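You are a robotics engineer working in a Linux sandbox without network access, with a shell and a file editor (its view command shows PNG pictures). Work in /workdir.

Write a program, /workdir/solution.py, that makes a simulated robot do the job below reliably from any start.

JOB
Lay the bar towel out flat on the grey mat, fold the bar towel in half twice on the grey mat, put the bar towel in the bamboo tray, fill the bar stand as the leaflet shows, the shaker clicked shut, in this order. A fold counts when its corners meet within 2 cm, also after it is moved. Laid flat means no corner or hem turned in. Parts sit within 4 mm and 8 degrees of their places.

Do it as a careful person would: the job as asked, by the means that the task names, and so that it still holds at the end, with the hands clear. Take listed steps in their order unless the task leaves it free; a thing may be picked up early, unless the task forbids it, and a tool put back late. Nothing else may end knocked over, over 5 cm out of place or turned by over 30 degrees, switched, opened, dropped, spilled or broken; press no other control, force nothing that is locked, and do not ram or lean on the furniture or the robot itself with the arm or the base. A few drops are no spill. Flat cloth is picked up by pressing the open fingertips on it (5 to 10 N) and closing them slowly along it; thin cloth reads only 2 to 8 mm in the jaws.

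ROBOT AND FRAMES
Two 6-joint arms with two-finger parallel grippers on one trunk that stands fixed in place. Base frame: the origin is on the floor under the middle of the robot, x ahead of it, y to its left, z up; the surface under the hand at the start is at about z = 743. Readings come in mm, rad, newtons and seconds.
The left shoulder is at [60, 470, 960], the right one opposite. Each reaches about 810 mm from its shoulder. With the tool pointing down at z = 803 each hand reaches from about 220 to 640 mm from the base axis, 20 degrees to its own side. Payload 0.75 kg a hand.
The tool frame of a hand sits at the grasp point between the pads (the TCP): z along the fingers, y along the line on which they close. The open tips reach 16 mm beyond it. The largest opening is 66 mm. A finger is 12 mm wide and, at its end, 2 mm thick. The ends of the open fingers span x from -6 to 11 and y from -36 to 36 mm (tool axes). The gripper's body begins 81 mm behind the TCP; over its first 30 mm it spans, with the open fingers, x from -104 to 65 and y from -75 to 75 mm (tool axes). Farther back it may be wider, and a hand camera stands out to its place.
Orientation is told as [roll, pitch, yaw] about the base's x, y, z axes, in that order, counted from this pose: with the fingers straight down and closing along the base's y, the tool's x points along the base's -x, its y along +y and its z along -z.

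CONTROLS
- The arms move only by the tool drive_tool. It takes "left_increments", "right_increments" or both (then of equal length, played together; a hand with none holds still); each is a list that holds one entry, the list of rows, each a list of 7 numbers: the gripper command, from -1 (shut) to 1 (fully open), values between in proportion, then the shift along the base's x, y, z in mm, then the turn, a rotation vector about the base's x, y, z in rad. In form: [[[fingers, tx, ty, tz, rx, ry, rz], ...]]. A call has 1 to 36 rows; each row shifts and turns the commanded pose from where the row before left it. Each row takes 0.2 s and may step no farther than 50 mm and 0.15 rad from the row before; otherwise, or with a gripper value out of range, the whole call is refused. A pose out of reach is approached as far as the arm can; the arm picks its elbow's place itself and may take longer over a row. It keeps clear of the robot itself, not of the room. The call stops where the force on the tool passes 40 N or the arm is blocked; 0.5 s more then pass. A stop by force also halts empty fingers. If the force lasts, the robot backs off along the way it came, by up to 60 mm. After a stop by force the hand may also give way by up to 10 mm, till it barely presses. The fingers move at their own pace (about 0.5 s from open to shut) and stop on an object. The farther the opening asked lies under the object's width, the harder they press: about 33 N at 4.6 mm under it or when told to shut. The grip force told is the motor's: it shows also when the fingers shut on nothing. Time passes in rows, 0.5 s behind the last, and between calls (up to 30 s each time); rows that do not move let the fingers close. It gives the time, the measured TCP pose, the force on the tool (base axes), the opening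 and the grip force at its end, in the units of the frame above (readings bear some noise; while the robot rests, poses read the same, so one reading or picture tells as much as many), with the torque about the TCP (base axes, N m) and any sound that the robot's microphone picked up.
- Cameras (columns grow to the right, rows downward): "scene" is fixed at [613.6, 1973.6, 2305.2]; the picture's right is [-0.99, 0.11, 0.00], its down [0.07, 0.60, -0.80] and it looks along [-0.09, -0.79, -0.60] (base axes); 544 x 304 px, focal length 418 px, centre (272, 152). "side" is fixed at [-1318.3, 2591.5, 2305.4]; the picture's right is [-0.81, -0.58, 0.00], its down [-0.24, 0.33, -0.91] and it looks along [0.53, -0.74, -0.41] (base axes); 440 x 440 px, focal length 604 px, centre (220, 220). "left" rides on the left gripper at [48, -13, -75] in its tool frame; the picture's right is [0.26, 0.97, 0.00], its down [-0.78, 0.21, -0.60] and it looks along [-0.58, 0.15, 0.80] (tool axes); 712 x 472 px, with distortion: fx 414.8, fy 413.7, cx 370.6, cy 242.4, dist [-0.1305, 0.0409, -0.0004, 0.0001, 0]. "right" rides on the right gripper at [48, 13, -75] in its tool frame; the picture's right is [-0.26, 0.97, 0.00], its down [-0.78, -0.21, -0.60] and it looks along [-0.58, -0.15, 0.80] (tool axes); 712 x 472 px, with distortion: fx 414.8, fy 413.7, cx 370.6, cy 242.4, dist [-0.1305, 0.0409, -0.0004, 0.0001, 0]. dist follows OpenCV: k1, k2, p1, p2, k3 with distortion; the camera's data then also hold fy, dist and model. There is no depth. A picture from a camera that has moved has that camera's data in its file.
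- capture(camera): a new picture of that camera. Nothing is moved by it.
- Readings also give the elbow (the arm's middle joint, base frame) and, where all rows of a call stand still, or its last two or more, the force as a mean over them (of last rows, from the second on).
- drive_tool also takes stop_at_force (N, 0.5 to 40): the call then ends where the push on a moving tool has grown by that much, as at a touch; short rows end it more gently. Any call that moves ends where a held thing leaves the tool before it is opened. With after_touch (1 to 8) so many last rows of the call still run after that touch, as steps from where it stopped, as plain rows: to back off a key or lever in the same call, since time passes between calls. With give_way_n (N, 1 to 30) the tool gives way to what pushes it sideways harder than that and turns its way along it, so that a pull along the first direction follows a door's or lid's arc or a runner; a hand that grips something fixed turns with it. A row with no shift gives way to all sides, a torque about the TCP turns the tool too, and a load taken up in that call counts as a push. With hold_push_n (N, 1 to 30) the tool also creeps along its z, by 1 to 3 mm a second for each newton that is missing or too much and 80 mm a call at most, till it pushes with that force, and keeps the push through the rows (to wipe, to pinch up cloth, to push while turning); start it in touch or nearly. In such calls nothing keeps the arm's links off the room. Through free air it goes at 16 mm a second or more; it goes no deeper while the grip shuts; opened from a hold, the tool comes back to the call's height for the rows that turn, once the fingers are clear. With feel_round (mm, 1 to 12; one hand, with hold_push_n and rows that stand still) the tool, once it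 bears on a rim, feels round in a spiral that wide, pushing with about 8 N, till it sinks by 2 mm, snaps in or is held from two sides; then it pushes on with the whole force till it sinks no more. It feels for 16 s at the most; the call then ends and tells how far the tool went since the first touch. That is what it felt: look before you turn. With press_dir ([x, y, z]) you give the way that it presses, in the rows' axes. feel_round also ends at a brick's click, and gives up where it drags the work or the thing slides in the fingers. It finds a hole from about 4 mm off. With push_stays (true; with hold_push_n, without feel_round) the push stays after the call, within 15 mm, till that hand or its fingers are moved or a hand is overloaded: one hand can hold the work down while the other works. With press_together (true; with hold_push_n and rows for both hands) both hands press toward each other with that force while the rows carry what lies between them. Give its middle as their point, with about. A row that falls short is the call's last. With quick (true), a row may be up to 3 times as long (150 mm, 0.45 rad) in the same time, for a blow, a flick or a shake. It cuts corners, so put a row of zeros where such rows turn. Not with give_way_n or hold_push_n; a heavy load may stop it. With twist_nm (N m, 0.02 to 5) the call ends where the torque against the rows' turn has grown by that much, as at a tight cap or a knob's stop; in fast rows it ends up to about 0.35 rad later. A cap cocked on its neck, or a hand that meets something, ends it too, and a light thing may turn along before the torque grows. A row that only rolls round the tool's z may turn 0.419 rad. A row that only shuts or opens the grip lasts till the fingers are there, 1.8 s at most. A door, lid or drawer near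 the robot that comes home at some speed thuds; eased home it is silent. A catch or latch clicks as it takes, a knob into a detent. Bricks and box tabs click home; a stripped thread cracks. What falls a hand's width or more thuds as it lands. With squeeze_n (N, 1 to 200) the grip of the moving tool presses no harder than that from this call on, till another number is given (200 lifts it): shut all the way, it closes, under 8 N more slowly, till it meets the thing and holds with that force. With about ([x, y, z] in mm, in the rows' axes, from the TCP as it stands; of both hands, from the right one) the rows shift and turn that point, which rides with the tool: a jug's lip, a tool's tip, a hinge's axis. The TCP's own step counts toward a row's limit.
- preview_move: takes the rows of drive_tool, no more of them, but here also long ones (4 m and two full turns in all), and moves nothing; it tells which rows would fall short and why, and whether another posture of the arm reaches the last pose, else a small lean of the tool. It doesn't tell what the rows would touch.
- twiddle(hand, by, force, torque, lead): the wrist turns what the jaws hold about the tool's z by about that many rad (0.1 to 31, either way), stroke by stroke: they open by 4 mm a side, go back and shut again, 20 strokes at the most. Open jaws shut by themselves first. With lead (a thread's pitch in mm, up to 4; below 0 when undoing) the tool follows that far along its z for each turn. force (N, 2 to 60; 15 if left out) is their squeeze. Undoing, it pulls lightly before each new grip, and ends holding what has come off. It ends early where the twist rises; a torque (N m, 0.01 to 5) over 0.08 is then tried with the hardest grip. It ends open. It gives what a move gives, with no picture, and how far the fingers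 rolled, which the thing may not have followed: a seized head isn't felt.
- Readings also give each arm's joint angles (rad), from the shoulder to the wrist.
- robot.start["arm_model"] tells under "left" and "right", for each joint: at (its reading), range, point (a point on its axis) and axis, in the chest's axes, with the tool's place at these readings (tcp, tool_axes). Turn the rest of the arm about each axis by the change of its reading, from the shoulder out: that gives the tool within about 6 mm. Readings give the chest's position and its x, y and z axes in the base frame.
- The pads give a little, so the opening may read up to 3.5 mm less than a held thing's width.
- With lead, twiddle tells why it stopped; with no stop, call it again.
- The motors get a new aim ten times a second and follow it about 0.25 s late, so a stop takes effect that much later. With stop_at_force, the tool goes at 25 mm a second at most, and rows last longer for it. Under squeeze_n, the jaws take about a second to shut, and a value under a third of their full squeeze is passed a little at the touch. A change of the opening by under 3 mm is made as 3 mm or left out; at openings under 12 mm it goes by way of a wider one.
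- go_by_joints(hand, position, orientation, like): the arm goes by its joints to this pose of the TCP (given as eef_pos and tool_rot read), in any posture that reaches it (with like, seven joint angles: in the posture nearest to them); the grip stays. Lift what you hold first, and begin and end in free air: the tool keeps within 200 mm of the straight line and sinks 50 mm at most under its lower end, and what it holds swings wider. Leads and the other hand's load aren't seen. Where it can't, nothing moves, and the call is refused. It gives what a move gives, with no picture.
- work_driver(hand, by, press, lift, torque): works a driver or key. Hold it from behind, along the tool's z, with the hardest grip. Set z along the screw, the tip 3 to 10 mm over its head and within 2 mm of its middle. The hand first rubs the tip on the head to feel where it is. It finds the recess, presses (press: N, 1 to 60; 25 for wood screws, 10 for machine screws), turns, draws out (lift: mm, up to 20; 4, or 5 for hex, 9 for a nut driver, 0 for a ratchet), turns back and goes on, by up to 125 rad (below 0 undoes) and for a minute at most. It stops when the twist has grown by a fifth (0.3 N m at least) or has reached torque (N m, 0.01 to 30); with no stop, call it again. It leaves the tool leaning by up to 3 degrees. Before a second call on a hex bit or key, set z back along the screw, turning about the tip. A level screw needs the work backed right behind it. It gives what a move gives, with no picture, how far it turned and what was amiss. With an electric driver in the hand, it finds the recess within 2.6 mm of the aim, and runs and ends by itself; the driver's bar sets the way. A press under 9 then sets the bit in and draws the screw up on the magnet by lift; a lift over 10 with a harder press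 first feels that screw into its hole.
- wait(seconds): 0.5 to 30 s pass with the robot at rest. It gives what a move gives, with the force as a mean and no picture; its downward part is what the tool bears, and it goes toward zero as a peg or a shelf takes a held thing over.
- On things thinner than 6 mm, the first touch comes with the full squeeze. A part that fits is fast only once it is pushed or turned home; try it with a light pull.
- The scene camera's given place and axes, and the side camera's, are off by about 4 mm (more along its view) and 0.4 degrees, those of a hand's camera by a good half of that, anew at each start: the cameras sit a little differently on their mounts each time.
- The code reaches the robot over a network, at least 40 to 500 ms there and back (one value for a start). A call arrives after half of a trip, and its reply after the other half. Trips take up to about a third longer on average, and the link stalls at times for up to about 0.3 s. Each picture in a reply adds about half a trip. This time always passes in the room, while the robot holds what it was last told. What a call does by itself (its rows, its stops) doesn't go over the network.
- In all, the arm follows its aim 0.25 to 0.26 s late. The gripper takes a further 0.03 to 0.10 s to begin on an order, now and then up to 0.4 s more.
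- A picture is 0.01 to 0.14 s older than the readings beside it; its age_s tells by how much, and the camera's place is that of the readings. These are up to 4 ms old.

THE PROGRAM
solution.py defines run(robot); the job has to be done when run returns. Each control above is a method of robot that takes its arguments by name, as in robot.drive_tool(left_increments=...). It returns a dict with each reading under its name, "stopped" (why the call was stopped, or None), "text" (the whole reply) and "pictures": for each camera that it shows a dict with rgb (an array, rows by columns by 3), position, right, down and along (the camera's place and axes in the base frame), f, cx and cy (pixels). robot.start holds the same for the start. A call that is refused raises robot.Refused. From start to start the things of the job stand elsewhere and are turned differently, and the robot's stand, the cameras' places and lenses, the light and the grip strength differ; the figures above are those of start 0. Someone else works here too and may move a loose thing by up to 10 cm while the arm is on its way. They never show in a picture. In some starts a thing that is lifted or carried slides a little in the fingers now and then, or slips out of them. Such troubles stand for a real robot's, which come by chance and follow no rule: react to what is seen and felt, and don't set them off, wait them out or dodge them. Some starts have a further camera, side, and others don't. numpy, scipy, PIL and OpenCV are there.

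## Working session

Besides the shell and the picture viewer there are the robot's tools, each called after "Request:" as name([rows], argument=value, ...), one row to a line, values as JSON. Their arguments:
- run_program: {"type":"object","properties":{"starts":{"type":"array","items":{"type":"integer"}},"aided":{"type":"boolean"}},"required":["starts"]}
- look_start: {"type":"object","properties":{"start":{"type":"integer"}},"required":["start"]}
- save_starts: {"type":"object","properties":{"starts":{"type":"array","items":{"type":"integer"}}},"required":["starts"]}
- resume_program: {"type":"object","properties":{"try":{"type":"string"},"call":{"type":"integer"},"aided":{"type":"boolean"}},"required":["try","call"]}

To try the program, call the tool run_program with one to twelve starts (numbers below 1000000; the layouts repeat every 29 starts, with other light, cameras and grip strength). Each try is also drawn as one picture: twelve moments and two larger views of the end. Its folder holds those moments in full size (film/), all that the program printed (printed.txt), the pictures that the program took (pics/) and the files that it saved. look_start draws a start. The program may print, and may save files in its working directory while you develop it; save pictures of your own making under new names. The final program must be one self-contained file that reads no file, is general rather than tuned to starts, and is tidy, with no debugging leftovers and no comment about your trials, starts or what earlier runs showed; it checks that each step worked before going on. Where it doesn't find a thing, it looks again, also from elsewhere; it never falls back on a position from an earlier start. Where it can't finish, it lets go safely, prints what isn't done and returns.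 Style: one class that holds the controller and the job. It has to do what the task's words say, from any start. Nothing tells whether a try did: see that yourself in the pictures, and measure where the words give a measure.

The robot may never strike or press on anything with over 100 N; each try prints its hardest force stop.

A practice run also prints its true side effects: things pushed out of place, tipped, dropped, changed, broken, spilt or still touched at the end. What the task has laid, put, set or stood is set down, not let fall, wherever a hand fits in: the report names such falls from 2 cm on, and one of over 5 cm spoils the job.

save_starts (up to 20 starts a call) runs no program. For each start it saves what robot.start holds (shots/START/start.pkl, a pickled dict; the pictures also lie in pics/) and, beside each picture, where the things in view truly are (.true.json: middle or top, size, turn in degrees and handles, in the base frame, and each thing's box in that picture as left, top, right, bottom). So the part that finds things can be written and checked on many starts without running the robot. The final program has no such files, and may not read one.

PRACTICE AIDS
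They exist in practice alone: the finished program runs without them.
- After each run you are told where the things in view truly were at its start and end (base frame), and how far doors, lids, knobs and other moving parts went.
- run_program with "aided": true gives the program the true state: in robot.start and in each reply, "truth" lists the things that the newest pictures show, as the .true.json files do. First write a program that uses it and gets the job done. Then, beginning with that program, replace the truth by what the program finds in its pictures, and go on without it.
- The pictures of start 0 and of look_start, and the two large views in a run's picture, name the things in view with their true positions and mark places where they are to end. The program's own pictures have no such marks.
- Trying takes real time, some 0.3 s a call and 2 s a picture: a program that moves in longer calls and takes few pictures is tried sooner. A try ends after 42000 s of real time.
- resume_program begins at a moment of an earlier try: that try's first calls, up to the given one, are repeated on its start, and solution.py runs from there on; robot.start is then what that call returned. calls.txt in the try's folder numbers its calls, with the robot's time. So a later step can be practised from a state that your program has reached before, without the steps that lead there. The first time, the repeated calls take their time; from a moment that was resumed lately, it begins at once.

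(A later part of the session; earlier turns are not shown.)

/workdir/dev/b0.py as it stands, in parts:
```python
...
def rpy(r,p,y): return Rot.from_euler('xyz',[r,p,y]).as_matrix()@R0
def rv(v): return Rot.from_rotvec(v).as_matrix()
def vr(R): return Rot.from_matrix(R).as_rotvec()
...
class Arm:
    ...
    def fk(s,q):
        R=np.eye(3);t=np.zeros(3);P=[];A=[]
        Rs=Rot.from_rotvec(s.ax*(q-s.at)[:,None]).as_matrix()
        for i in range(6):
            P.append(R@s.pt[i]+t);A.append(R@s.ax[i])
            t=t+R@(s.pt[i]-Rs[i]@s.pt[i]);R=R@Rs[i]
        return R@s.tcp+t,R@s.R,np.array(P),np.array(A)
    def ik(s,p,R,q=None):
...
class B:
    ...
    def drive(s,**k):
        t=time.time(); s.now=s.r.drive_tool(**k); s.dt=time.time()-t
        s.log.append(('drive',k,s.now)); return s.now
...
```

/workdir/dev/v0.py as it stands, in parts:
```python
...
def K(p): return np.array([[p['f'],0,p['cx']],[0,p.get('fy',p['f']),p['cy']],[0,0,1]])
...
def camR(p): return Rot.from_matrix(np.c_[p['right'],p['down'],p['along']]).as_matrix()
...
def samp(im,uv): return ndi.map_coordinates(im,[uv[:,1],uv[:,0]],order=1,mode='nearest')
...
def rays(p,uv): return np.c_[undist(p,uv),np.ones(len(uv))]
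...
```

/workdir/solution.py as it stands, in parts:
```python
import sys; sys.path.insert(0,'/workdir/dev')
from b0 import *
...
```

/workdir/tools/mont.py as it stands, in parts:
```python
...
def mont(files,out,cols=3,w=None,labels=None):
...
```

View /workdir/view/a.jpg

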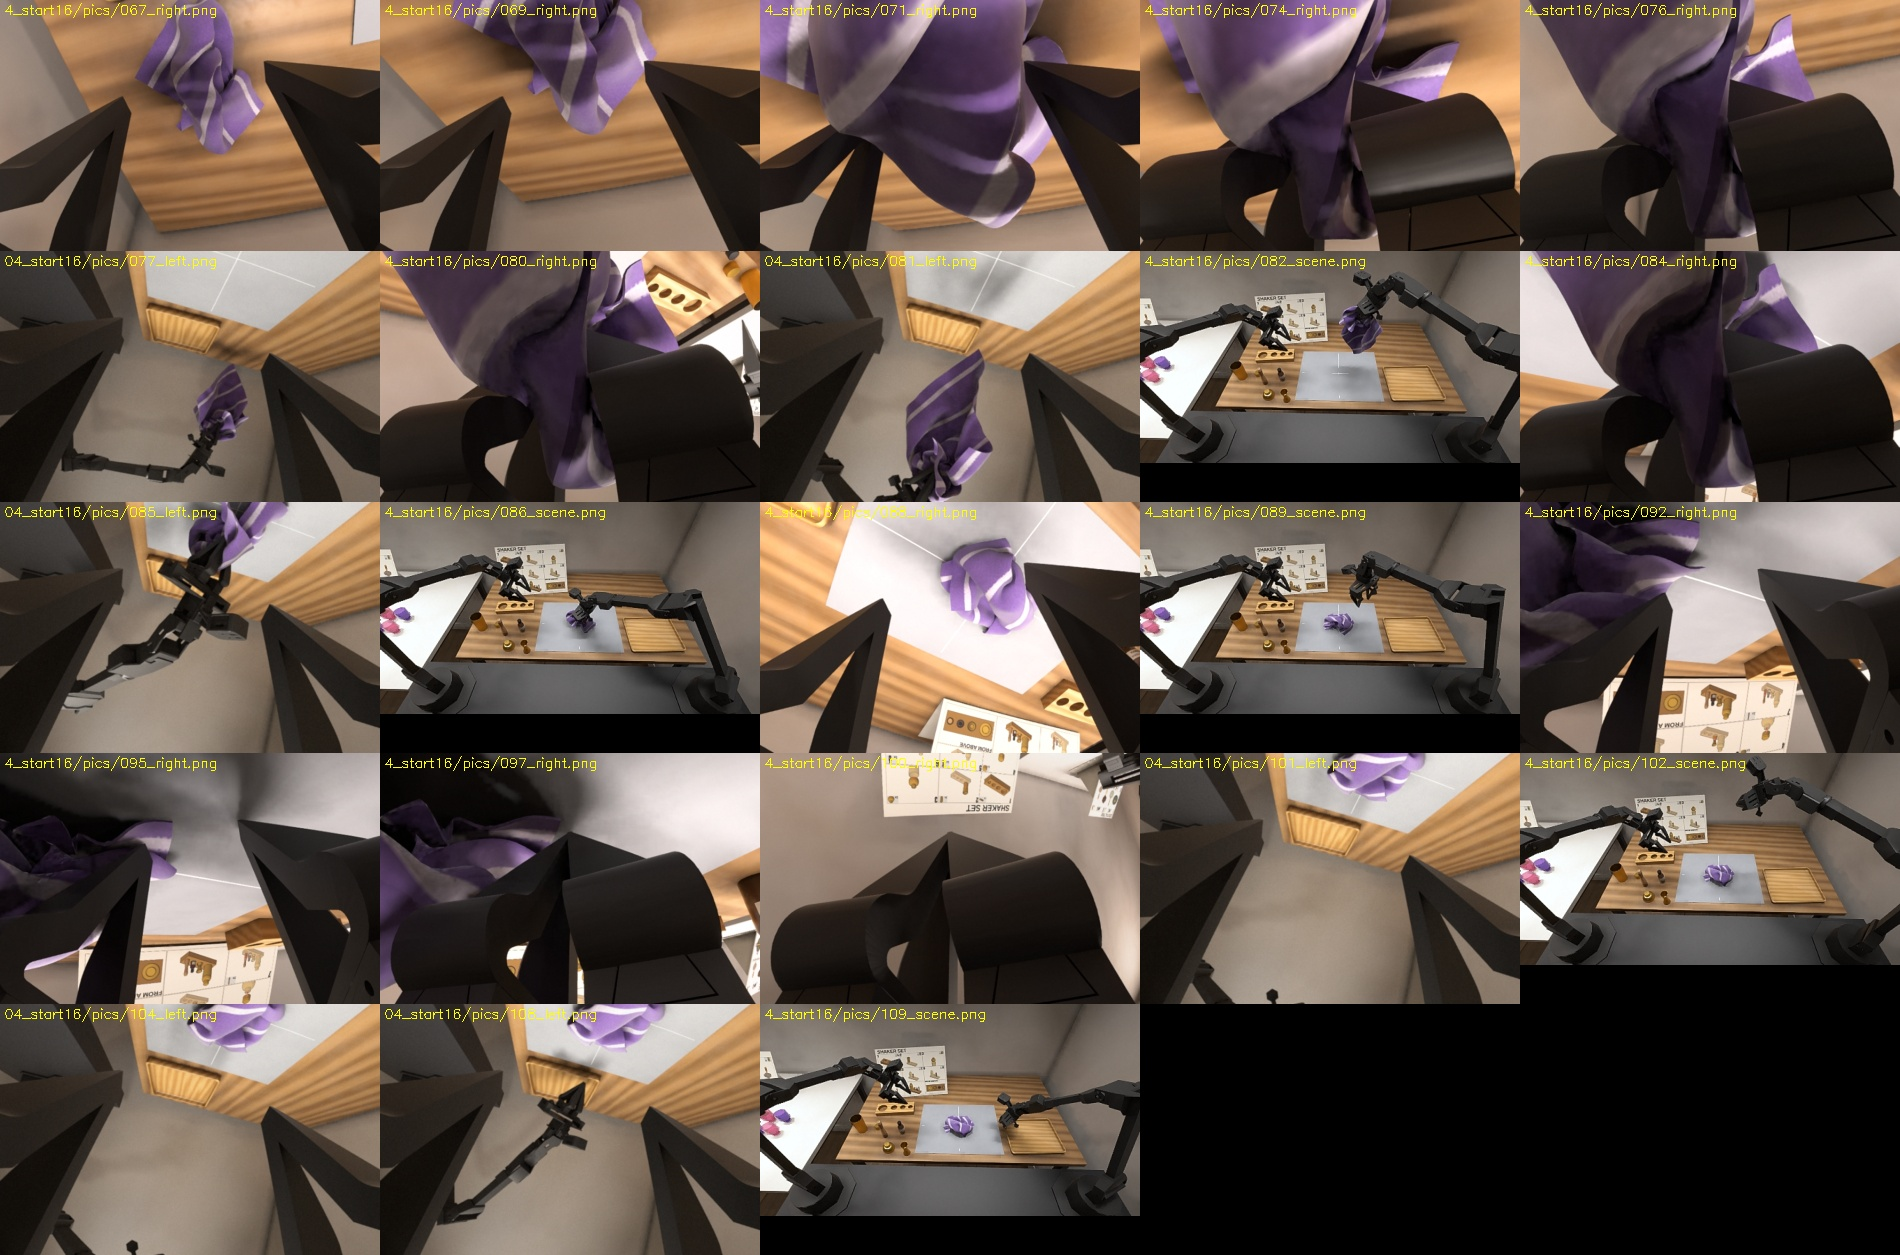

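```bash
cd /workdir
cat > /tmp/a.py <<'E'
import sys; sys.path[:0]=['/workdir/dev','/workdir/tools']
from v0 import *; from mont import mont
L=pickle.load(open(f'runs/003_start7/log.pkl','rb'))
P=[l for l in L if l[0]=='pic']
ims=[]
for i in (36,77):
    im=P[i][2]['rgb'][...,::-1]; im=(255*(im/255.)**0.6).astype(np.uint8)
    im=cv2.resize(im,None,fx=1.3,fy=1.3)
    for u in range(0,712,50): cv2.putText(im,str(u),(int(u*1.3),30),0,0.35,(0,0,255)); 
    for v in range(0,472,50): cv2.putText(im,str(v),(0,int(v*1.3)),0,0.35,(0,0,255))
    for u in range(0,712,50):
        for v in range(0,472,50): cv2.circle(im,(int(u*1.3),int(v*1.3)),1,(0,0,255),-1)
    ims.append(im)
mont(ims,'view/a.jpg',2)
E
python3 /tmp/a.py
```

```text
(no output)
```

View /workdir/view/a.jpg

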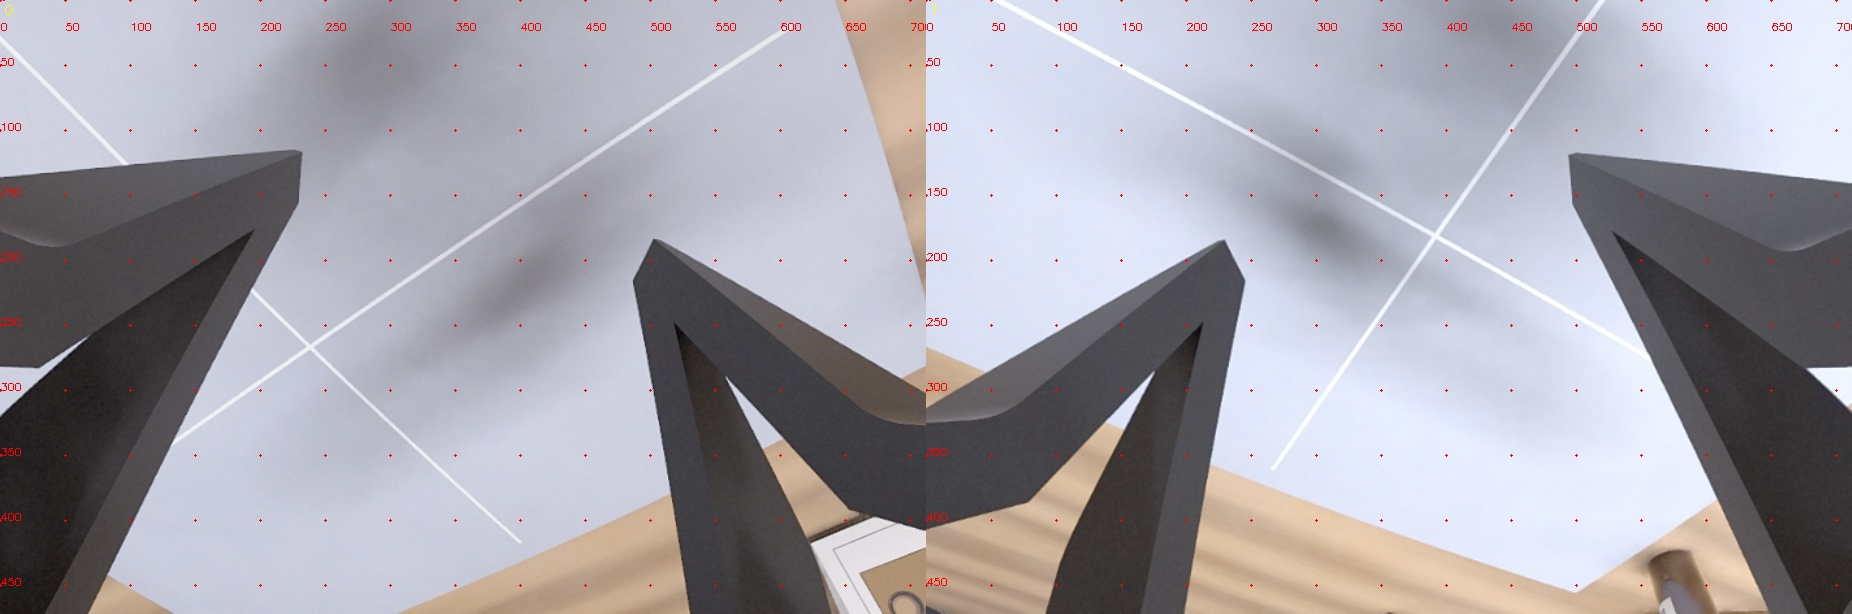

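```bash
cd /workdir; cat > /tmp/f.py <<'E'
import sys; sys.path[:0]=['/workdir/dev','/workdir/tools']
from v0 import *; from mont import mont
from scipy.sparse import lil_matrix
np.set_printoptions(precision=2,suppress=True,linewidth=200)
def mount(p,now,h):
    R=rpy(*now[h+'_tool_rot']); return R.T@(np.array(p['position'])-now[h+'_eef_pos']),R.T@camR(p)
def proj(p,c,R,X):
    x=(X-c)@R; return cv2.projectPoints(x.reshape(-1,1,3),np.zeros(3),np.zeros(3),K(p),np.array(p['dist']))[0].reshape(-1,2)
cams={}
for s in range(20):
    st=pickle.load(open(f'shots/{s}/start.pkl','rb'))
    for h in('left','right'):
        cams[s,h]=dict(m=mount(st['pictures'][h],st,h),pics=[(st['pictures'][h],st[h+'_finger_gap'])],x=np.zeros(6))
for s in (0,4,7,12):
    P=[l for l in pickle.load(open(f'runs/003_start{s}/log.pkl','rb')) if l[0]=='pic']
    for i in (36,37,38,77,78,79): cams[s,P[i][1]]['pics'].append((P[i][2],P[i][3][P[i][1]+'_finger_gap']))
for s in range(4): print(cams[s,'left']['m'][0],cams[s,'left']['m'][1][:,2],cams[s,'right']['m'][0],[cams[s,'left']['pics'][0][0][k] for k in('f','cx','cy','dist')])
p=cams[7,'left']['pics'][0][0]; c,R=cams[7,'left']['m']
def ony(uv,y):
    d=R@rays(p,np.array([uv],float))[0]; return c+d*(y-c[1])/d[1]
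for uv,y in(((231,117),-33),((229,156),-33),((503,184),33),((487,216),33),((100,410),-33),((527,430),33)): print(ony(uv,y))
# g: zt, xb, x at z=-15, outer line (x,y at z=12), (x,y at z=-10)
g=np.array([15.,-5,-9,7,2,10,10,0])
def lines(g,gap):
    out=[]
    for sg in(-1,1):
        L=np.array([[[3.5,0,g[0]+g[7]],[-3,0,g[0]-g[7]]],[[g[1],0,12],[g[2],0,-15]],[[g[3],g[4],12],[g[5],g[6],-10]]],float)
        L[...,1]=(L[...,1]+gap/2)*sg; out+=[(l,np.array([3,sg*(gap/2),8])) for l in L]
    return out
def find(p,gap,c,R,g,w):
    im=np.log(cv2.GaussianBlur(p['rgb'].astype(np.float32).max(2),(0,0),1)+(20 if w>6 else 400)); obs=[]
    for k,(l,ins) in enumerate(lines(g,gap)):
        uv=proj(p,c,R,np.linspace(l[0],l[1],12)); t=uv[-1]-uv[0]; n=np.array([-t[1],t[0]])/np.linalg.norm(t)
        if (proj(p,c,R,ins[None])[0]-uv[0])@n>0: n=-n
        d=np.arange(-w,w+.1,.25); X=uv[:,None]+d[:,None]*n; v=samp(im,X.reshape(-1,2)).reshape(12,-1)
        dv=v[:,6:]-v[:,:-6]; i=dv.argmax(1); obs.append(rays(p,X[np.arange(12),i+3]))
    return obs
def pose(C,x): return C['m'][0]+x[:3],rv(x[3:]/100)@C['m'][1]
def res(C,x,g):
    c,R=pose(C,x); r=[]
    for (p,gap),obs in zip(C['pics'],C['obs']):
        for (l,_),o in zip(lines(g,gap),obs):
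            n=np.cross(l[0]-c,l[1]-c); r.append(415*(o@R.T)@n/np.linalg.norm(n))
    return np.concatenate(r)
def rob(r,s): return np.sign(r)*s*np.sqrt(np.log1p((r/s)**2))
CC=list(cams.values())
for w,sc in((30,10),(20,3),(5,1),(4,.7)):
    for C in CC: C['obs']=[find(p,gap,*pose(C,C['x']),g,w) for p,gap in C['pics']]
    def f(v): return np.concatenate([np.r_[rob(res(C,v[8+6*i:14+6*i],v[:8]),sc),v[8+6*i:14+6*i]/[2.5,2.5,2.5,.4,.4,.4]] for i,C in enumerate(CC)])
    v=np.r_[g,np.concatenate([C['x'] for C in CC])]; S=lil_matrix((len(f(v)),len(v)));S[:,:8]=1;a=0
    for i,C in enumerate(CC): n=72*len(C['pics'])+6; S[a:a+n,8+6*i:14+6*i]=1;a+=n
    from scipy.optimize._numdiff import approx_derivative
    for it in range(8):
        Jm=approx_derivative(f,v,sparsity=S.tocsr(),abs_step=1e-4,method='2-point'); v=v-np.linalg.solve((Jm.T@Jm).toarray()+.05*np.eye(len(v)),Jm.T@f(v))*.7
    g=v[:8]
    for i,C in enumerate(CC): C['x']=v[8+6*i:14+6*i]
    print(g,np.median(np.abs(f(v))))
X=np.array([C['x'] for C in CC]); print(X.mean(0),X.std(0),X[::2].mean(0),X[1::2].mean(0)); print(np.array([np.percentile(abs(res(C,C['x'],g)),80) for C in CC]))
pickle.dump({k:C['x'] for k,C in cams.items()},open('/tmp/mount.pkl','wb'))
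for s in(0,4,7,12): print(cams[s,'left']['x'],cams[s,'right']['x'])
E
time python3 /tmp/f.py
```

```text
[ 47.91 -11.83 -76.09] [-0.58  0.15  0.8 ] [ 47.12  11.88 -74.91] [414.8, 370.6, 242.4, array([-0.13,  0.04, -0.  ,  0.  ,  0.  ])]
[ 47.83 -11.66 -76.2 ] [-0.58  0.15  0.8 ] [ 47.3   12.07 -75.17] [414.8, 370.6, 242.4, array([-0.13,  0.04, -0.  ,  0.  ,  0.  ])]
[ 48.16 -11.94 -76.  ] [-0.58  0.15  0.8 ] [ 46.9   12.09 -74.87] [414.8, 370.6, 242.4, array([-0.13,  0.04, -0.  ,  0.  ,  0.  ])]
[ 47.93 -11.99 -76.12] [-0.58  0.15  0.8 ] [ 47.03  12.23 -74.99] [414.8, 370.6, 242.4, array([-0.13,  0.04, -0.  ,  0.  ,  0.  ])]
[ 10.91 -33.    10.38]
[  0.88 -33.    11.38]
[ 8.91 33.   14.45]
[-0.98 33.   14.41]
[ -5.49 -33.   -49.53]
[-11.58  33.   -39.48]
[15.21 -2.25 -6.56  9.41  1.52 14.23  9.12  1.73] 0.6128101229076182
[15.05 -2.18 -6.67  9.3   1.81 14.39  9.1   1.29] 0.510099210113074
[15.49 -2.29 -6.89  9.42  1.89 14.33  9.76  0.89] 0.4545278734630479
[15.54 -2.19 -7.6   9.2   2.64 13.96 11.03  0.51] 0.31738131034913153
[ 0.06 -0.14  0.01 -0.02  0.    0.05] [2.11 1.32 2.85 0.42 0.1  0.19] [-0.56 -0.34  0.99  0.37 -0.    0.09] [ 0.68  0.07 -0.96 -0.41  0.01  0.01]
[1.27 1.29 0.9  1.02 0.97 0.94 0.88 1.   1.34 1.2  0.87 0.9  0.91 0.87 1.   1.04 0.9  0.82 0.84 0.88 0.85 1.01 0.97 0.95 1.   1.11 0.97 0.96 0.82 0.93 0.73 0.92 0.83 0.95 0.83 0.78 0.88 1.03 0.72
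 0.93]
[-2.31 -1.07  3.55  0.49 -0.04  0.26] [ 3.57  2.25 -7.09 -0.35  0.11 -0.1 ]
[ 0.23 -1.51  1.11  0.28 -0.04  0.43] [ 1.63 -1.89 -3.92 -0.3   0.03 -0.14]
[-1.53  1.4   1.93  0.8   0.2  -0.11] [ 0.02  1.62 -0.55 -0.42  0.03 -0.25]
[ 1.29  0.92 -4.18  0.33 -0.06 -0.13] [-0.41 -0.73  2.12 -0.47  0.09 -0.31]
real	0m13.882s
user	0m13.488s
sys	0m0.456s
```

```bash
cd /workdir; cat > /tmp/g.py <<'E'
import sys; sys.path[:0]=['/workdir/dev','/workdir/tools']
from v0 import *
np.set_printoptions(precision=2,suppress=True,linewidth=200)
for s in (0,4):
    P=[l for l in pickle.load(open(f'runs/003_start{s}/log.pkl','rb')) if l[0]=='pic']
    for h in('left','right'):
        M=[];Q=[]
        for _,hh,p,now,_ in P:
            if hh!=h: continue
            R=rpy(*now[h+'_tool_rot']); M.append(np.r_[R.T@(np.array(p['position'])-now[h+'_eef_pos']),np.degrees(vr(R.T@camR(p))),now[h+'_finger_gap']])
        M=np.array(M); print(s,h,M[:36].mean(0),M[:36].std(0)); 
        if s==0: print(M[36:])
E
python3 /tmp/g.py
python3 - <<'E'
s=open('/tmp/f.py').read()
s=s.replace("10,10,0])","10,10,0,0,0,0])").replace("[[3.5,0,g[0]+g[7]],[-3,0,g[0]-g[7]]],[[g[1],0,12],[g[2],0,-15]]","[[7,g[8],g[0]+g[7]],[0,g[8],g[0]-g[7]]],[[g[1],g[9],12],[g[2],g[10],-15]]")
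s=s.replace("8+6*i:14+6*i","11+6*i:17+6*i").replace("v[:8]","v[:11]").replace("S[:,:8]","S[:,:11]").replace("(5,1),(4,.7)","(5,1),(4,.7),(3,.5)")
open('/tmp/f.py','w').write(s)
E
python3 /tmp/f.py | tail -9
```

```text
0 left [ 48.18 -11.91 -75.88 -31.17 -23.94  72.4   66.  ] [0.41 0.41 0.66 0.14 0.15 0.18 0.  ]
[[ 48.06 -11.94 -75.97 -31.2  -23.9   72.46  66.  ]
 [ 48.22 -11.83 -76.04 -31.19 -23.95  72.41  50.  ]
 [ 48.   -11.68 -75.98 -31.18 -23.88  72.41  32.8 ]
 [ 48.   -11.68 -75.98 -31.18 -23.88  72.41  16.8 ]
 [ 48.   -11.68 -75.98 -31.18 -23.88  72.41   0.  ]]
0 right [ 47.34  12.13 -75.06 -25.71 -33.37 100.79  66.  ] [0.49 0.46 0.48 0.12 0.11 0.14 0.  ]
[[ 47.12  12.02 -74.87 -25.77 -33.38 100.72  66.  ]
 [ 47.12  12.02 -74.87 -25.77 -33.38 100.72  50.  ]
 [ 47.12  12.02 -74.87 -25.77 -33.38 100.72  32.8 ]
 [ 47.12  12.02 -74.87 -25.77 -33.38 100.72  16.8 ]
 [ 47.26  12.02 -74.86 -25.78 -33.38 100.72   0.  ]]
4 left [ 48.18 -11.89 -75.76 -31.12 -23.99  72.38  66.  ] [0.39 0.41 0.73 0.14 0.12 0.13 0.  ]
4 right [ 47.15  12.13 -74.85 -25.62 -33.33 100.72  66.  ] [0.42 0.44 0.57 0.15 0.1  0.15 0.  ]
[ 15.67  -2.93 -12.59   8.78   3.93  13.29  13.18  -0.02  -0.01   0.32   2.98] 0.04605675260029485
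[ 15.67  -2.91 -12.57   8.78   3.97  13.31  13.18  -0.02  -0.01   0.32   2.97] 0.03325964575697619
[ 0.05 -0.19  0.01 -0.06  0.    0.03] [2.18 1.48 2.89 0.16 0.1  0.21] [-0.58 -0.92  1.   -0.1  -0.    0.07] [ 0.67  0.54 -0.98 -0.02  0.01 -0.01]
[0.25 0.26 0.25 0.24 0.25 0.23 0.22 0.25 0.25 0.25 0.23 0.24 0.26 0.24 0.25 0.25 0.24 0.22 0.24 0.24 0.25 0.25 0.25 0.24 0.25 0.25 0.24 0.22 0.26 0.21 0.25 0.17 0.26 0.25 0.24 0.22 0.25 0.25 0.25
 0.25]
[-2.27 -1.52  3.59  0.03 -0.09  0.35] [ 3.61  2.55 -7.14 -0.03  0.15 -0.26]
[ 0.31 -2.2   1.22 -0.4  -0.08  0.43] [ 1.82 -1.23 -3.91  0.3  -0.14 -0.1 ]
[-1.48  0.73  1.9   0.19  0.18 -0.18] [ 0.03  1.99 -0.53 -0.03  0.05 -0.36]
[ 1.49  0.04 -4.26 -0.43 -0.21 -0.24] [-0.36 -0.03  2.16  0.18  0.06 -0.26]
```

```bash
cd /workdir; cat > /tmp/b.py <<'E'
import sys; sys.path[:0]=['/workdir/dev','/workdir/tools']
from v0 import *
np.set_printoptions(precision=2,suppress=True,linewidth=200)
out=pickle.load(open('/tmp/cal.pkl','rb')); MM=pickle.load(open('/tmp/mount.pkl','rb'))
def mount(p,now,h):
    R=rpy(*now[h+'_tool_rot']); return R.T@(np.array(p['position'])-now[h+'_eef_pos']),R.T@camR(p)
for h in('left','right'):
    Rs=[]
    for s in range(20):
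        st=pickle.load(open(f'shots/{s}/start.pkl','rb')); Rs.append(rv(MM[s,h][3:]/100)@mount(st['pictures'][h],st,h)[1])
    print(h,Rot.from_matrix(Rs).mean().as_matrix().T.round(4).tolist())
def grav(A,q):
    p,R,P,Ax=A.fk(q)
    ms=[(0.8,(P[1]+P[2])/2,1),(0.7,(P[2]+P[4])/2,2),(0.8,P[4]+R@[10,0,80],5)]
    return np.array([sum(np.cross(x-P[j],[0,0,-9.81*m])@Ax[j] for m,x,l in ms if l>=j)/1000 for j in range(6)])
def model(A,d,x,src):
    q=d['q']; g=d['g']
    dq=x['j']+x['g']*g+x['b']*np.sign(q-d['qp'])+x['s']*np.tanh(g/0.05)+x['k']*(q-A.at)
    p0,R0_,_,_=d['fk']; p1,R1,P,_=A.fk(q+dq)
    p1=p1+(P[2]-P[1])*x['l'][0]+(P[4]-P[2])*x['l'][1]+(p1-P[4])*x['l'][2]
    R1=rv(x['w'])@R1; p1=p1+x['t']*300+np.cross(x['w'],p1-P[0])
    mc,mR=d['mount']
    if src=='eef': pe,Re=np.array(d['now'][d['h']+'_eef_pos']),rpy(*d['now'][d['h']+'_tool_rot'])
    elif src=='fk': pe,Re=p0,R0_
    else: Re=d['R']@d['m0'][1].T; pe=d['c']-Re@d['m0'][0]
    p1=p1+pe-p0; R1=R1@R0_.T@Re
    return p1+R1@(mc+x['m'][:3]*300),R1@rv(x['m'][3:])@mR
sz=dict(j=6,g=6,b=6,s=6,k=6,w=3,t=3,m=6,l=3)
for s,(st,mat,D) in out.items():
  if s in(0,7): continue
  for h in('left','right'):
    A=Arm(st['arm_model'][h]); DD=[d for d in D if d['h']==h and d['sd'][:3].max()<0.6]
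    s0=pickle.load(open(f'shots/{s}/start.pkl','rb')); m0=mount(s0['pictures'][h],s0,h)
    for d in DD: d['g']=grav(A,d['q']); d['fk']=A.fk(d['q']); d['m0']=m0; d['mount']=(m0[0]+MM[s,h][:3],rv(MM[s,h][3:]/100)@m0[1])
    for src,use in (('cam','jgt'),('fk','jgt'),('eef','jgt'),('eef','jgtb'),('eef','jgtbw'),('eef','jgtbl'),('eef','jgtbs'),('eef','jgtbk'),('eef','jgtbm'),('eef','jgtbwlskm')):
        def un(v):
            x={k:np.zeros(n) for k,n in sz.items()};i=0
            for k in use: x[k]=v[i:i+sz[k]];i+=sz[k]
            return x
        def f(v):
            x=un(v);r=[]
            for d in DD:
                c,R=model(A,d,x,src); r+= [c-d['c']-d['x'][:3],vr(R@(rv(d['x'][3:])@d['R']).T)*150]
            return np.r_[np.concatenate(r),v*10]
        o=least_squares(f,np.zeros(sum(sz[k] for k in use)),max_nfev=4); r=o.fun[:6*len(DD)].reshape(-1,6)
        print(s,h,src,use,'mm',r[:,:3].std(0),'deg',np.degrees(r[:,3:].std(0)/150))
        if use in('jgtb',): print('    ',' '.join(f'{k}{np.degrees(v)}' for k,v in un(o.x).items() if k in use))
E
time python3 /tmp/b.py
```

```text
left [[0.2551, 0.9669, -0.001], [-0.7759, 0.2041, -0.5969], [-0.5769, 0.153, 0.8023]]
right [[-0.2559, 0.9667, -0.0001], [-0.7757, -0.2054, -0.5968], [-0.5769, -0.1527, 0.8024]]
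4 left cam jgt mm [0.53 0.65 1.48] deg [0.21 0.19 0.13]
4 left fk jgt mm [0.47 0.61 1.24] deg [0.22 0.19 0.1 ]
4 left eef jgt mm [0.44 0.56 1.27] deg [0.24 0.18 0.1 ]
4 left eef jgtb mm [0.44 0.53 1.23] deg [0.22 0.19 0.1 ]
     j[-0.98  0.42 -0.    2.86 -1.59  0.41] g[ 0.   -0.07 -0.02  0.06 -0.86  0.26] b[ 0.02  0.01  0.01  0.08 -0.11  0.02] t[-1.06  0.41  0.14]
4 left eef jgtbw mm [0.4  0.51 1.19] deg [0.22 0.17 0.09]
4 left eef jgtbl mm [0.4  0.51 1.05] deg [0.2  0.17 0.1 ]
4 left eef jgtbs mm [0.44 0.52 1.22] deg [0.22 0.19 0.1 ]
4 left eef jgtbk mm [0.46 0.6  1.01] deg [0.18 0.17 0.09]
4 left eef jgtbm mm [0.36 0.46 1.22] deg [0.2  0.16 0.09]
4 left eef jgtbwlskm mm [0.38 0.48 0.94] deg [0.16 0.13 0.07]
4 right cam jgt mm [1.05 1.01 0.7 ] deg [0.11 0.14 0.1 ]
4 right fk jgt mm [1.03 0.99 0.53] deg [0.11 0.11 0.12]
4 right eef jgt mm [1.04 0.95 0.44] deg [0.1 0.1 0.1]
4 right eef jgtb mm [1.03 0.92 0.46] deg [0.1  0.1  0.09]
     j[ 0.54  1.21  0.04 -2.76  2.63  1.87] g[ 0.   -0.06 -0.27 -0.02  0.23 -2.04] b[-0.02  0.01  0.03  0.01  0.06  0.02] t[0.95 0.29 0.18]
4 right eef jgtbw mm [1.02 0.84 0.35] deg [0.1  0.09 0.11]
4 right eef jgtbl mm [1.   0.88 0.46] deg [0.09 0.1  0.09]
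4 right eef jgtbs mm [1.02 0.91 0.46] deg [0.11 0.11 0.09]
4 right eef jgtbk mm [0.92 0.82 0.57] deg [0.1  0.11 0.1 ]
4 right eef jgtbm mm [0.98 0.92 0.47] deg [0.08 0.1  0.09]
4 right eef jgtbwlskm mm [0.82 0.67 0.34] deg [0.09 0.11 0.11]
12 left cam jgt mm [0.53 0.57 0.44] deg [0.12 0.09 0.11]
12 left fk jgt mm [0.55 0.57 0.49] deg [0.11 0.12 0.08]
12 left eef jgt mm [0.55 0.53 0.38] deg [0.12 0.11 0.08]
12 left eef jgtb mm [0.53 0.52 0.38] deg [0.12 0.11 0.08]
     j[ 0.56  0.07 -0.53 -1.36 -0.79  2.82] g[ 0.    0.01  0.02  0.04 -0.3  -0.53] b[ 0.02 -0.02 -0.03 -0.   -0.03  0.01] t[-0.91 -0.11 -0.18]
12 left eef jgtbw mm [0.46 0.49 0.29] deg [0.12 0.1  0.07]
12 left eef jgtbl mm [0.44 0.45 0.37] deg [0.08 0.09 0.07]
12 left eef jgtbs mm [0.53 0.51 0.38] deg [0.12 0.11 0.08]
12 left eef jgtbk mm [0.52 0.5  0.38] deg [0.12 0.1  0.08]
12 left eef jgtbm mm [0.36 0.42 0.37] deg [0.07 0.07 0.06]
12 left eef jgtbwlskm mm [0.3  0.38 0.26] deg [0.07 0.06 0.05]
12 right cam jgt mm [0.54 0.68 0.44] deg [0.09 0.07 0.12]
12 right fk jgt mm [0.5  0.51 0.42] deg [0.09 0.07 0.05]
12 right eef jgt mm [0.47 0.51 0.3 ] deg [0.07 0.06 0.06]
12 right eef jgtb mm [0.47 0.49 0.31] deg [0.08 0.06 0.06]
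     j[-0.04 -0.17  0.1  -0.04 -2.87  1.84] g[-0.   -0.    0.01 -0.02 -0.34  0.67] b[ 0.01 -0.01 -0.02 -0.01 -0.02  0.02] t[-1.87  0.22 -0.06]
12 right eef jgtbw mm [0.45 0.48 0.3 ] deg [0.07 0.06 0.06]
12 right eef jgtbl mm [0.46 0.49 0.29] deg [0.08 0.07 0.06]
12 right eef jgtbs mm [0.46 0.49 0.31] deg [0.07 0.07 0.06]
12 right eef jgtbk mm [0.43 0.46 0.32] deg [0.08 0.07 0.06]
12 right eef jgtbm mm [0.44 0.49 0.31] deg [0.06 0.05 0.05]
12 right eef jgtbwlskm mm [0.39 0.4  0.28] deg [0.08 0.07 0.06]
real	0m30.655s
user	0m31.934s
sys	0m0.100s
```

```bash
cd /workdir
cat > solution.py <<'E'
import sys; sys.path.insert(0,'/workdir/dev')
from b0 import *
def grav(A,q):
    p,R,P,Ax=A.fk(q)
    ms=[(0.8,(P[1]+P[2])/2,1),(0.7,(P[2]+P[4])/2,2),(0.8,P[4]+R@[10,0,80],5)]
    return np.array([sum(np.cross(x-P[j],[0,0,-9.81*m])@Ax[j] for m,x,l in ms if l>=j)/1000 for j in range(6)])
def run(robot):
    b=B(robot); D=[]; H=('left','right')
    cmd={h:b.pose(h) for h in H}; qc={h:b.q(h) for h in H}
    def goq(Q,n):
        k={}
        for h in H:
            rows=[]
            for q in np.linspace(qc[h],Q[h],n+1)[1:]:
                p,R=b.arm[h].fk(q)[:2]; rows.append([1,*(p-cmd[h][0]),*vr(R@cmd[h][1].T)]); cmd[h]=p,R
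            k[h+'_increments']=[rows]; qc[h]=Q[h]
        o=b.drive(**k)
        return {h:(b.arm[h].ik(*b.pose(h),b.q(h)),o[h+'_contact_force'],o[h+'_wrist_torque']) for h in H}
    for x,y,z,pt in((330,250,1000,0),(450,300,980,0),(560,300,950,0),(600,220,980,-.8)):
        Q={h:b.arm[h].ik(np.array([x,y*sg,z]),rpy(0,pt,-sg*.3)) for h,sg in zip(H,(1,-1))}
        goq({h:Q[h]+.05 for h in H},12)
        for sg,n in((-1,4),(1,4),(-1,1),(1,1)):
            m=goq(Q,n); D.append((sg,n,Q,m,{h:grav(b.arm[h],Q[h]) for h in H}))
            goq({h:Q[h]+.035*sg for h in H},3)
    pickle.dump(D,open('lag.pkl','wb'))
E
cat > /tmp/l.py <<'E'
import pickle,glob,numpy as np
np.set_printoptions(precision=1,suppress=True,linewidth=200)
for f in sorted(glob.glob('runs/005*/lag.pkl')):
    D=pickle.load(open(f,'rb'))
    for h in('left','right'):
        for i in range(0,16,4):
            l=[(d[2][h]-d[3][h][0])*1000 for d in D[i:i+4]]
            print(f[9:16],h[0],'d',(l[1]-l[0])/2,'fast',(l[3]-l[2])/2,'mid',(l[1]+l[0])/2,'g',D[i][4][h][[1,2,4]])
E
```

```text
(no output)
```

Request:
run_program(starts=[0,4,7], aided=true)

```text
start 0: the program ran to its end; ended at 66 s after 36 calls; force stops 0; side effects: none; picture: runs/005_start0/film.png
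truly, at the start (base frame, mm): bar towel middle [674.0, -397.0, 763.0], its own corners [[721.0, -451.0, 752.0], [776.0, -385.0, 743.0], [745.0, -347.0, 758.0], [612.0, -490.0, 741.0]], 19% lying open; grey mat top [456.0, -30.0, 743.0], turned -90.0 degrees; towel tray top [392.0, -413.0, 746.0], turned -86.0 degrees; bamboo bar stand middle [597.0, 416.0, 755.0], turned 65.0 degrees; gold shaker tin middle [389.0, 514.0, 790.0], turned -4.0 degrees; gold jigger middle [357.0, 265.0, 777.0], turned -46.0 degrees; small bitters bottle middle [382.0, 429.0, 785.0], turned 95.0 degrees; wooden muddler middle [327.0, 443.0, 802.0], turned -121.0 degrees; gold strainer dome middle [447.0, 260.0, 764.0], turned -162.0 degrees; gold shaker cap middle [418.0, 361.0, 751.0], turned 12.0 degrees
truly, at the end (base frame, mm): bar towel middle [674.0, -397.0, 763.0], its own corners [[721.0, -451.0, 752.0], [776.0, -385.0, 743.0], [745.0, -347.0, 758.0], [612.0, -490.0, 741.0]], 19% lying open; grey mat top [456.0, -30.0, 743.0], turned -90.0 degrees; towel tray top [392.0, -413.0, 746.0], turned -86.0 degrees; bamboo bar stand middle [597.0, 416.0, 755.0], turned 65.0 degrees; gold shaker tin middle [389.0, 514.0, 790.0], turned -4.0 degrees; gold jigger middle [357.0, 265.0, 777.0], turned -46.0 degrees; small bitters bottle middle [382.0, 429.0, 785.0], turned 95.0 degrees; wooden muddler middle [327.0, 443.0, 802.0], turned -121.0 degrees; gold strainer dome middle [447.0, 260.0, 764.0], turned -162.0 degrees; gold shaker cap middle [418.0, 361.0, 751.0], turned 12.0 degrees; leaflet middle [828.0, 170.0, 873.0], turned -88.0 degrees; bamboo tray middle [392.0, -413.0, 751.0], turned -86.0 degrees

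start 4: the program ran to its end; ended at 52 s after 36 calls; force stops 0; side effects: none; picture: runs/005_start4/film.png
truly, at the start (base frame, mm): bar towel middle [574.0, -377.0, 762.0], its own corners [[602.0, -438.0, 741.0], [679.0, -386.0, 752.0], [619.0, -339.0, 783.0], [503.0, -465.0, 741.0]], 20% lying open; grey mat top [406.0, 20.0, 743.0], turned -90.0 degrees; towel tray top [351.0, -410.0, 746.0], turned -87.0 degrees; bamboo bar stand middle [532.0, 439.0, 755.0], turned -79.0 degrees; gold shaker tin middle [321.0, 516.0, 790.0], turned 97.0 degrees; gold jigger middle [304.0, 293.0, 777.0], turned -1.0 degrees; small bitters bottle middle [261.0, 349.0, 785.0], turned -117.0 degrees; wooden muddler middle [323.0, 364.0, 802.0], turned -93.0 degrees; gold strainer dome middle [423.0, 384.0, 764.0], turned 87.0 degrees; gold shaker cap middle [534.0, 273.0, 751.0], turned 31.0 degrees; bamboo tray middle [351.0, -410.0, 751.0], turned -87.0 degrees
truly, at the end (base frame, mm): bar towel middle [574.0, -377.0, 762.0], its own corners [[602.0, -438.0, 741.0], [679.0, -386.0, 752.0], [619.0, -339.0, 783.0], [503.0, -465.0, 741.0]], 20% lying open; grey mat top [406.0, 20.0, 743.0], turned -90.0 degrees; towel tray top [351.0, -410.0, 746.0], turned -87.0 degrees; bamboo bar stand middle [532.0, 439.0, 755.0], turned -79.0 degrees; gold shaker tin middle [321.0, 516.0, 790.0], turned 97.0 degrees; gold jigger middle [304.0, 293.0, 777.0], turned -1.0 degrees; small bitters bottle middle [261.0, 349.0, 785.0], turned -117.0 degrees; wooden muddler middle [323.0, 364.0, 802.0], turned -93.0 degrees; gold strainer dome middle [423.0, 384.0, 764.0], turned 87.0 degrees; gold shaker cap middle [534.0, 273.0, 751.0], turned 31.0 degrees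; leaflet middle [745.0, 244.0, 873.0], turned -83.0 degrees; bamboo tray middle [351.0, -410.0, 751.0], turned -87.0 degrees

start 7: the program ran to its end; ended at 49 s after 36 calls; force stops 0; side effects: none; picture: runs/005_start7/film.png
truly, at the start (base frame, mm): bar towel middle [628.0, -363.0, 759.0], its own corners [[649.0, -423.0, 741.0], [735.0, -376.0, 762.0], [731.0, -336.0, 753.0], [536.0, -448.0, 741.0]], 22% lying open; grey mat top [406.0, -30.0, 743.0], turned -90.0 degrees; towel tray top [331.0, -431.0, 746.0], turned -87.0 degrees; bamboo bar stand middle [560.0, 375.0, 755.0], turned -62.0 degrees; gold shaker tin middle [309.0, 459.0, 790.0], turned 8.0 degrees; gold jigger middle [305.0, 235.0, 777.0], turned 109.0 degrees; small bitters bottle middle [520.0, 221.0, 785.0], turned 57.0 degrees; wooden muddler middle [285.0, 357.0, 802.0], turned -82.0 degrees; gold strainer dome middle [362.0, 344.0, 764.0], turned -34.0 degrees; gold shaker cap middle [275.0, 307.0, 751.0], turned -90.0 degrees; bamboo tray middle [331.0, -431.0, 751.0], turned -87.0 degrees
truly, at the end (base frame, mm): bar towel middle [628.0, -363.0, 759.0], its own corners [[649.0, -423.0, 741.0], [735.0, -376.0, 762.0], [731.0, -336.0, 753.0], [536.0, -448.0, 741.0]], 22% lying open; grey mat top [406.0, -30.0, 743.0], turned -90.0 degrees; towel tray top [331.0, -431.0, 746.0], turned -87.0 degrees; bamboo bar stand middle [560.0, 375.0, 755.0], turned -62.0 degrees; gold shaker tin middle [309.0, 459.0, 790.0], turned 8.0 degrees; gold jigger middle [305.0, 235.0, 777.0], turned 109.0 degrees; small bitters bottle middle [520.0, 221.0, 785.0], turned 57.0 degrees; wooden muddler middle [285.0, 357.0, 802.0], turned -82.0 degrees; gold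 strainer dome middle [362.0, 344.0, 764.0], turned -34.0 degrees; gold shaker cap middle [275.0, 307.0, 751.0], turned -90.0 degrees; leaflet middle [772.0, 304.0, 873.0], turned -93.0 degrees; bamboo tray middle [331.0, -431.0, 751.0], turned -87.0 degrees
```

```bash
cd /workdir; python3 /tmp/l.py
```

```text
start0/ l d [ 1.4 17.3  5.3  1.3  6.4  1.1] fast [ 3.  15.7  6.9  3.   6.3  6.8] mid [ 6.5  0.2  1.1 -8.2 -9.4  8.2] g [ 4.3  3.2 -0.1]
start0/ l d [ 4.  17.3  7.2 -0.4  3.7  5.6] fast [ 3.6 16.8  6.9  4.6  7.4  5.8] mid [  6.9  -7.8   3.2 -10.5 -10.4   5.4] g [ 5.7  3.2 -0.1]
start0/ l d [ 0.8 19.4  1.9  5.3  8.1  2.1] fast [2.1 8.8 2.6 2.  6.  1.6] mid [  4.6 -17.5  -9.6 -12.2   2.9   3.7] g [ 7.6  3.3 -0.1]
start0/ l d [ -0.   16.9   0.4  11.7   8.7 -10.9] fast [ 4.1 12.6  6.3  6.6  8.9  2.9] mid [  5.9 -15.2 -14.2 -30.7   6.3  29.1] g [6.8 3.6 0.4]
start0/ r d [ 6.8 15.6  0.7  0.6 10.8  5.7] fast [ 1.7 17.   7.2  4.4  5.9 -0.2] mid [  7.8   0.6   0.1 -11.6  -8.6   8.1] g [ 4.3  3.2 -0.1]
start0/ r d [ 4.3 14.6  9.6  3.   2.6  4.8] fast [ 3.4 14.   7.2  3.   2.1  2.9] mid [  8.   -7.4  -1.4 -14.1  -6.8   6.6] g [ 5.7  3.2 -0.1]
start0/ r d [ 1.3 15.  10.2  0.7  2.3  1.3] fast [ 2.2 15.5  4.4  4.7  8.   3.6] mid [  7.  -20.1  -5.9 -16.7  -0.2   4.8] g [ 7.6  3.3 -0.1]
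start0/ r d [ 3.9 17.5  8.2  1.2  2.5  2.2] fast [ 7.4 14.7  1.2  4.2 15.   3.2] mid [  5.7 -13.1 -11.9 -39.8   6.2  40.5] g [6.8 3.6 0.4]
start4/ l d [ 4.6 15.8  7.   1.2  5.8  7.8] fast [ 1.9 16.1  8.5  4.3  4.9  1. ] mid [ 5.2  3.9 -0.7 -8.6 -6.3  7.5] g [ 4.3  3.2 -0.1]
start4/ l d [ 3.8 18.4  5.3  1.2  6.2  6.7] fast [ 3.2 16.  10.6  3.3  4.2  5.6] mid [  6.8  -5.4  -1.6 -13.8  -5.8  11.4] g [ 5.7  3.2 -0.1]
start4/ l d [ 2.3 15.9  5.   3.7  3.5  4.7] fast [ 3.1 13.6  6.3  4.1  6.1  3. ] mid [  6.1 -19.6  -2.1 -14.8  -4.4   4.2] g [ 7.6  3.3 -0.1]
start4/ l d [ 1.8 15.8  5.1  2.7  6.3 -3.7] fast [ 3.7 13.7  7.5  2.1  5.   4. ] mid [  6.9 -11.7 -10.1 -43.4   4.4  44.6] g [6.7 3.6 0.4]
start4/ r d [ 3.  15.7  7.8  2.3  3.6  2. ] fast [ 4.2 15.8  8.   3.   6.3  2.1] mid [  5.9   3.1  -5.2 -11.1  -3.3   4.7] g [ 4.3  3.2 -0.1]
start4/ r d [ 3.  19.6  4.9  2.3  6.4  3.6] fast [ 2.8 15.9  9.9  4.3  4.4  4. ] mid [  7.4  -5.2  -7.  -14.7   0.7   9.2] g [ 5.7  3.2 -0.1]
start4/ r d [ 3.4 15.3  2.9  0.6  2.7  3.9] fast [ 3.1 10.4  3.1  4.6  7.3  4.9] mid [  6.5 -16.2 -11.8 -14.7   3.3   5.7] g [ 7.6  3.3 -0.1]
start4/ r d [ 2.6 15.4  9.5  1.5 -0.3  2.6] fast [ 2.3 11.8 10.5  6.5  3.7 -2.9] mid [  7.5 -14.5 -10.3 -38.    9.4  41.2] g [6.8 3.6 0.4]
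start7/ l d [ 1.3 15.7  4.8  3.8  8.1 -0.4] fast [ 3.3 14.7 12.6  4.3  2.7  3.4] mid [ 10.    4.   -3.3 -13.   -8.6  10.6] g [ 4.3  3.2 -0.1]
start7/ l d [ 2.  17.7  7.6  3.1  3.4  5.9] fast [ 1.8 13.2 11.2  3.6  3.9  2.1] mid [ 10.5  -7.8  -2.6 -14.4  -8.2  12.6] g [ 5.7  3.2 -0.1]
start7/ l d [ 4.2 15.7  6.7  0.7  5.1  4.3] fast [ 2.6 11.6 -1.2  1.9  6.1  2.6] mid [  6.8 -18.4  -7.9 -14.8  -3.9   6.5] g [ 7.6  3.3 -0.1]
start7/ l d [ 2.6 15.   4.2  2.   3.4 -4.2] fast [ 2.1 11.8 12.   3.6  0.5 -0.1] mid [  7.8 -14.4 -11.3 -40.5   3.4  41.5] g [6.8 3.6 0.4]
start7/ r d [ 2.2 16.4  8.5  2.6  3.1  1.6] fast [ 5.4 17.6  4.4  1.8 10.6  5.6] mid [ 3.7 -2.1  2.  -8.  -3.2  7.4] g [ 4.3  3.2 -0.1]
start7/ r d [ 2.9 17.7  2.8  1.1  7.1  2.7] fast [ 3.1 16.2  8.3  3.   7.3  3.1] mid [  6.  -13.1   1.4 -10.9  -2.8   3.1] g [ 5.7  3.2 -0.1]
start7/ r d [ 3.9 18.9  4.6  1.4  4.9  6.4] fast [2.9 8.  6.1 3.  3.8 4.3] mid [  5.3 -19.2  -7.8 -11.3   3.8   3.3] g [ 7.6  3.3 -0.1]
start7/ r d [ 2.1 17.1  1.9  1.   4.3  1. ] fast [ 6.  13.9  9.7 -6.4  5.6 11.1] mid [  6.9 -22.   -6.  -33.3   8.4  34.5] g [6.8 3.6 0.4]
```

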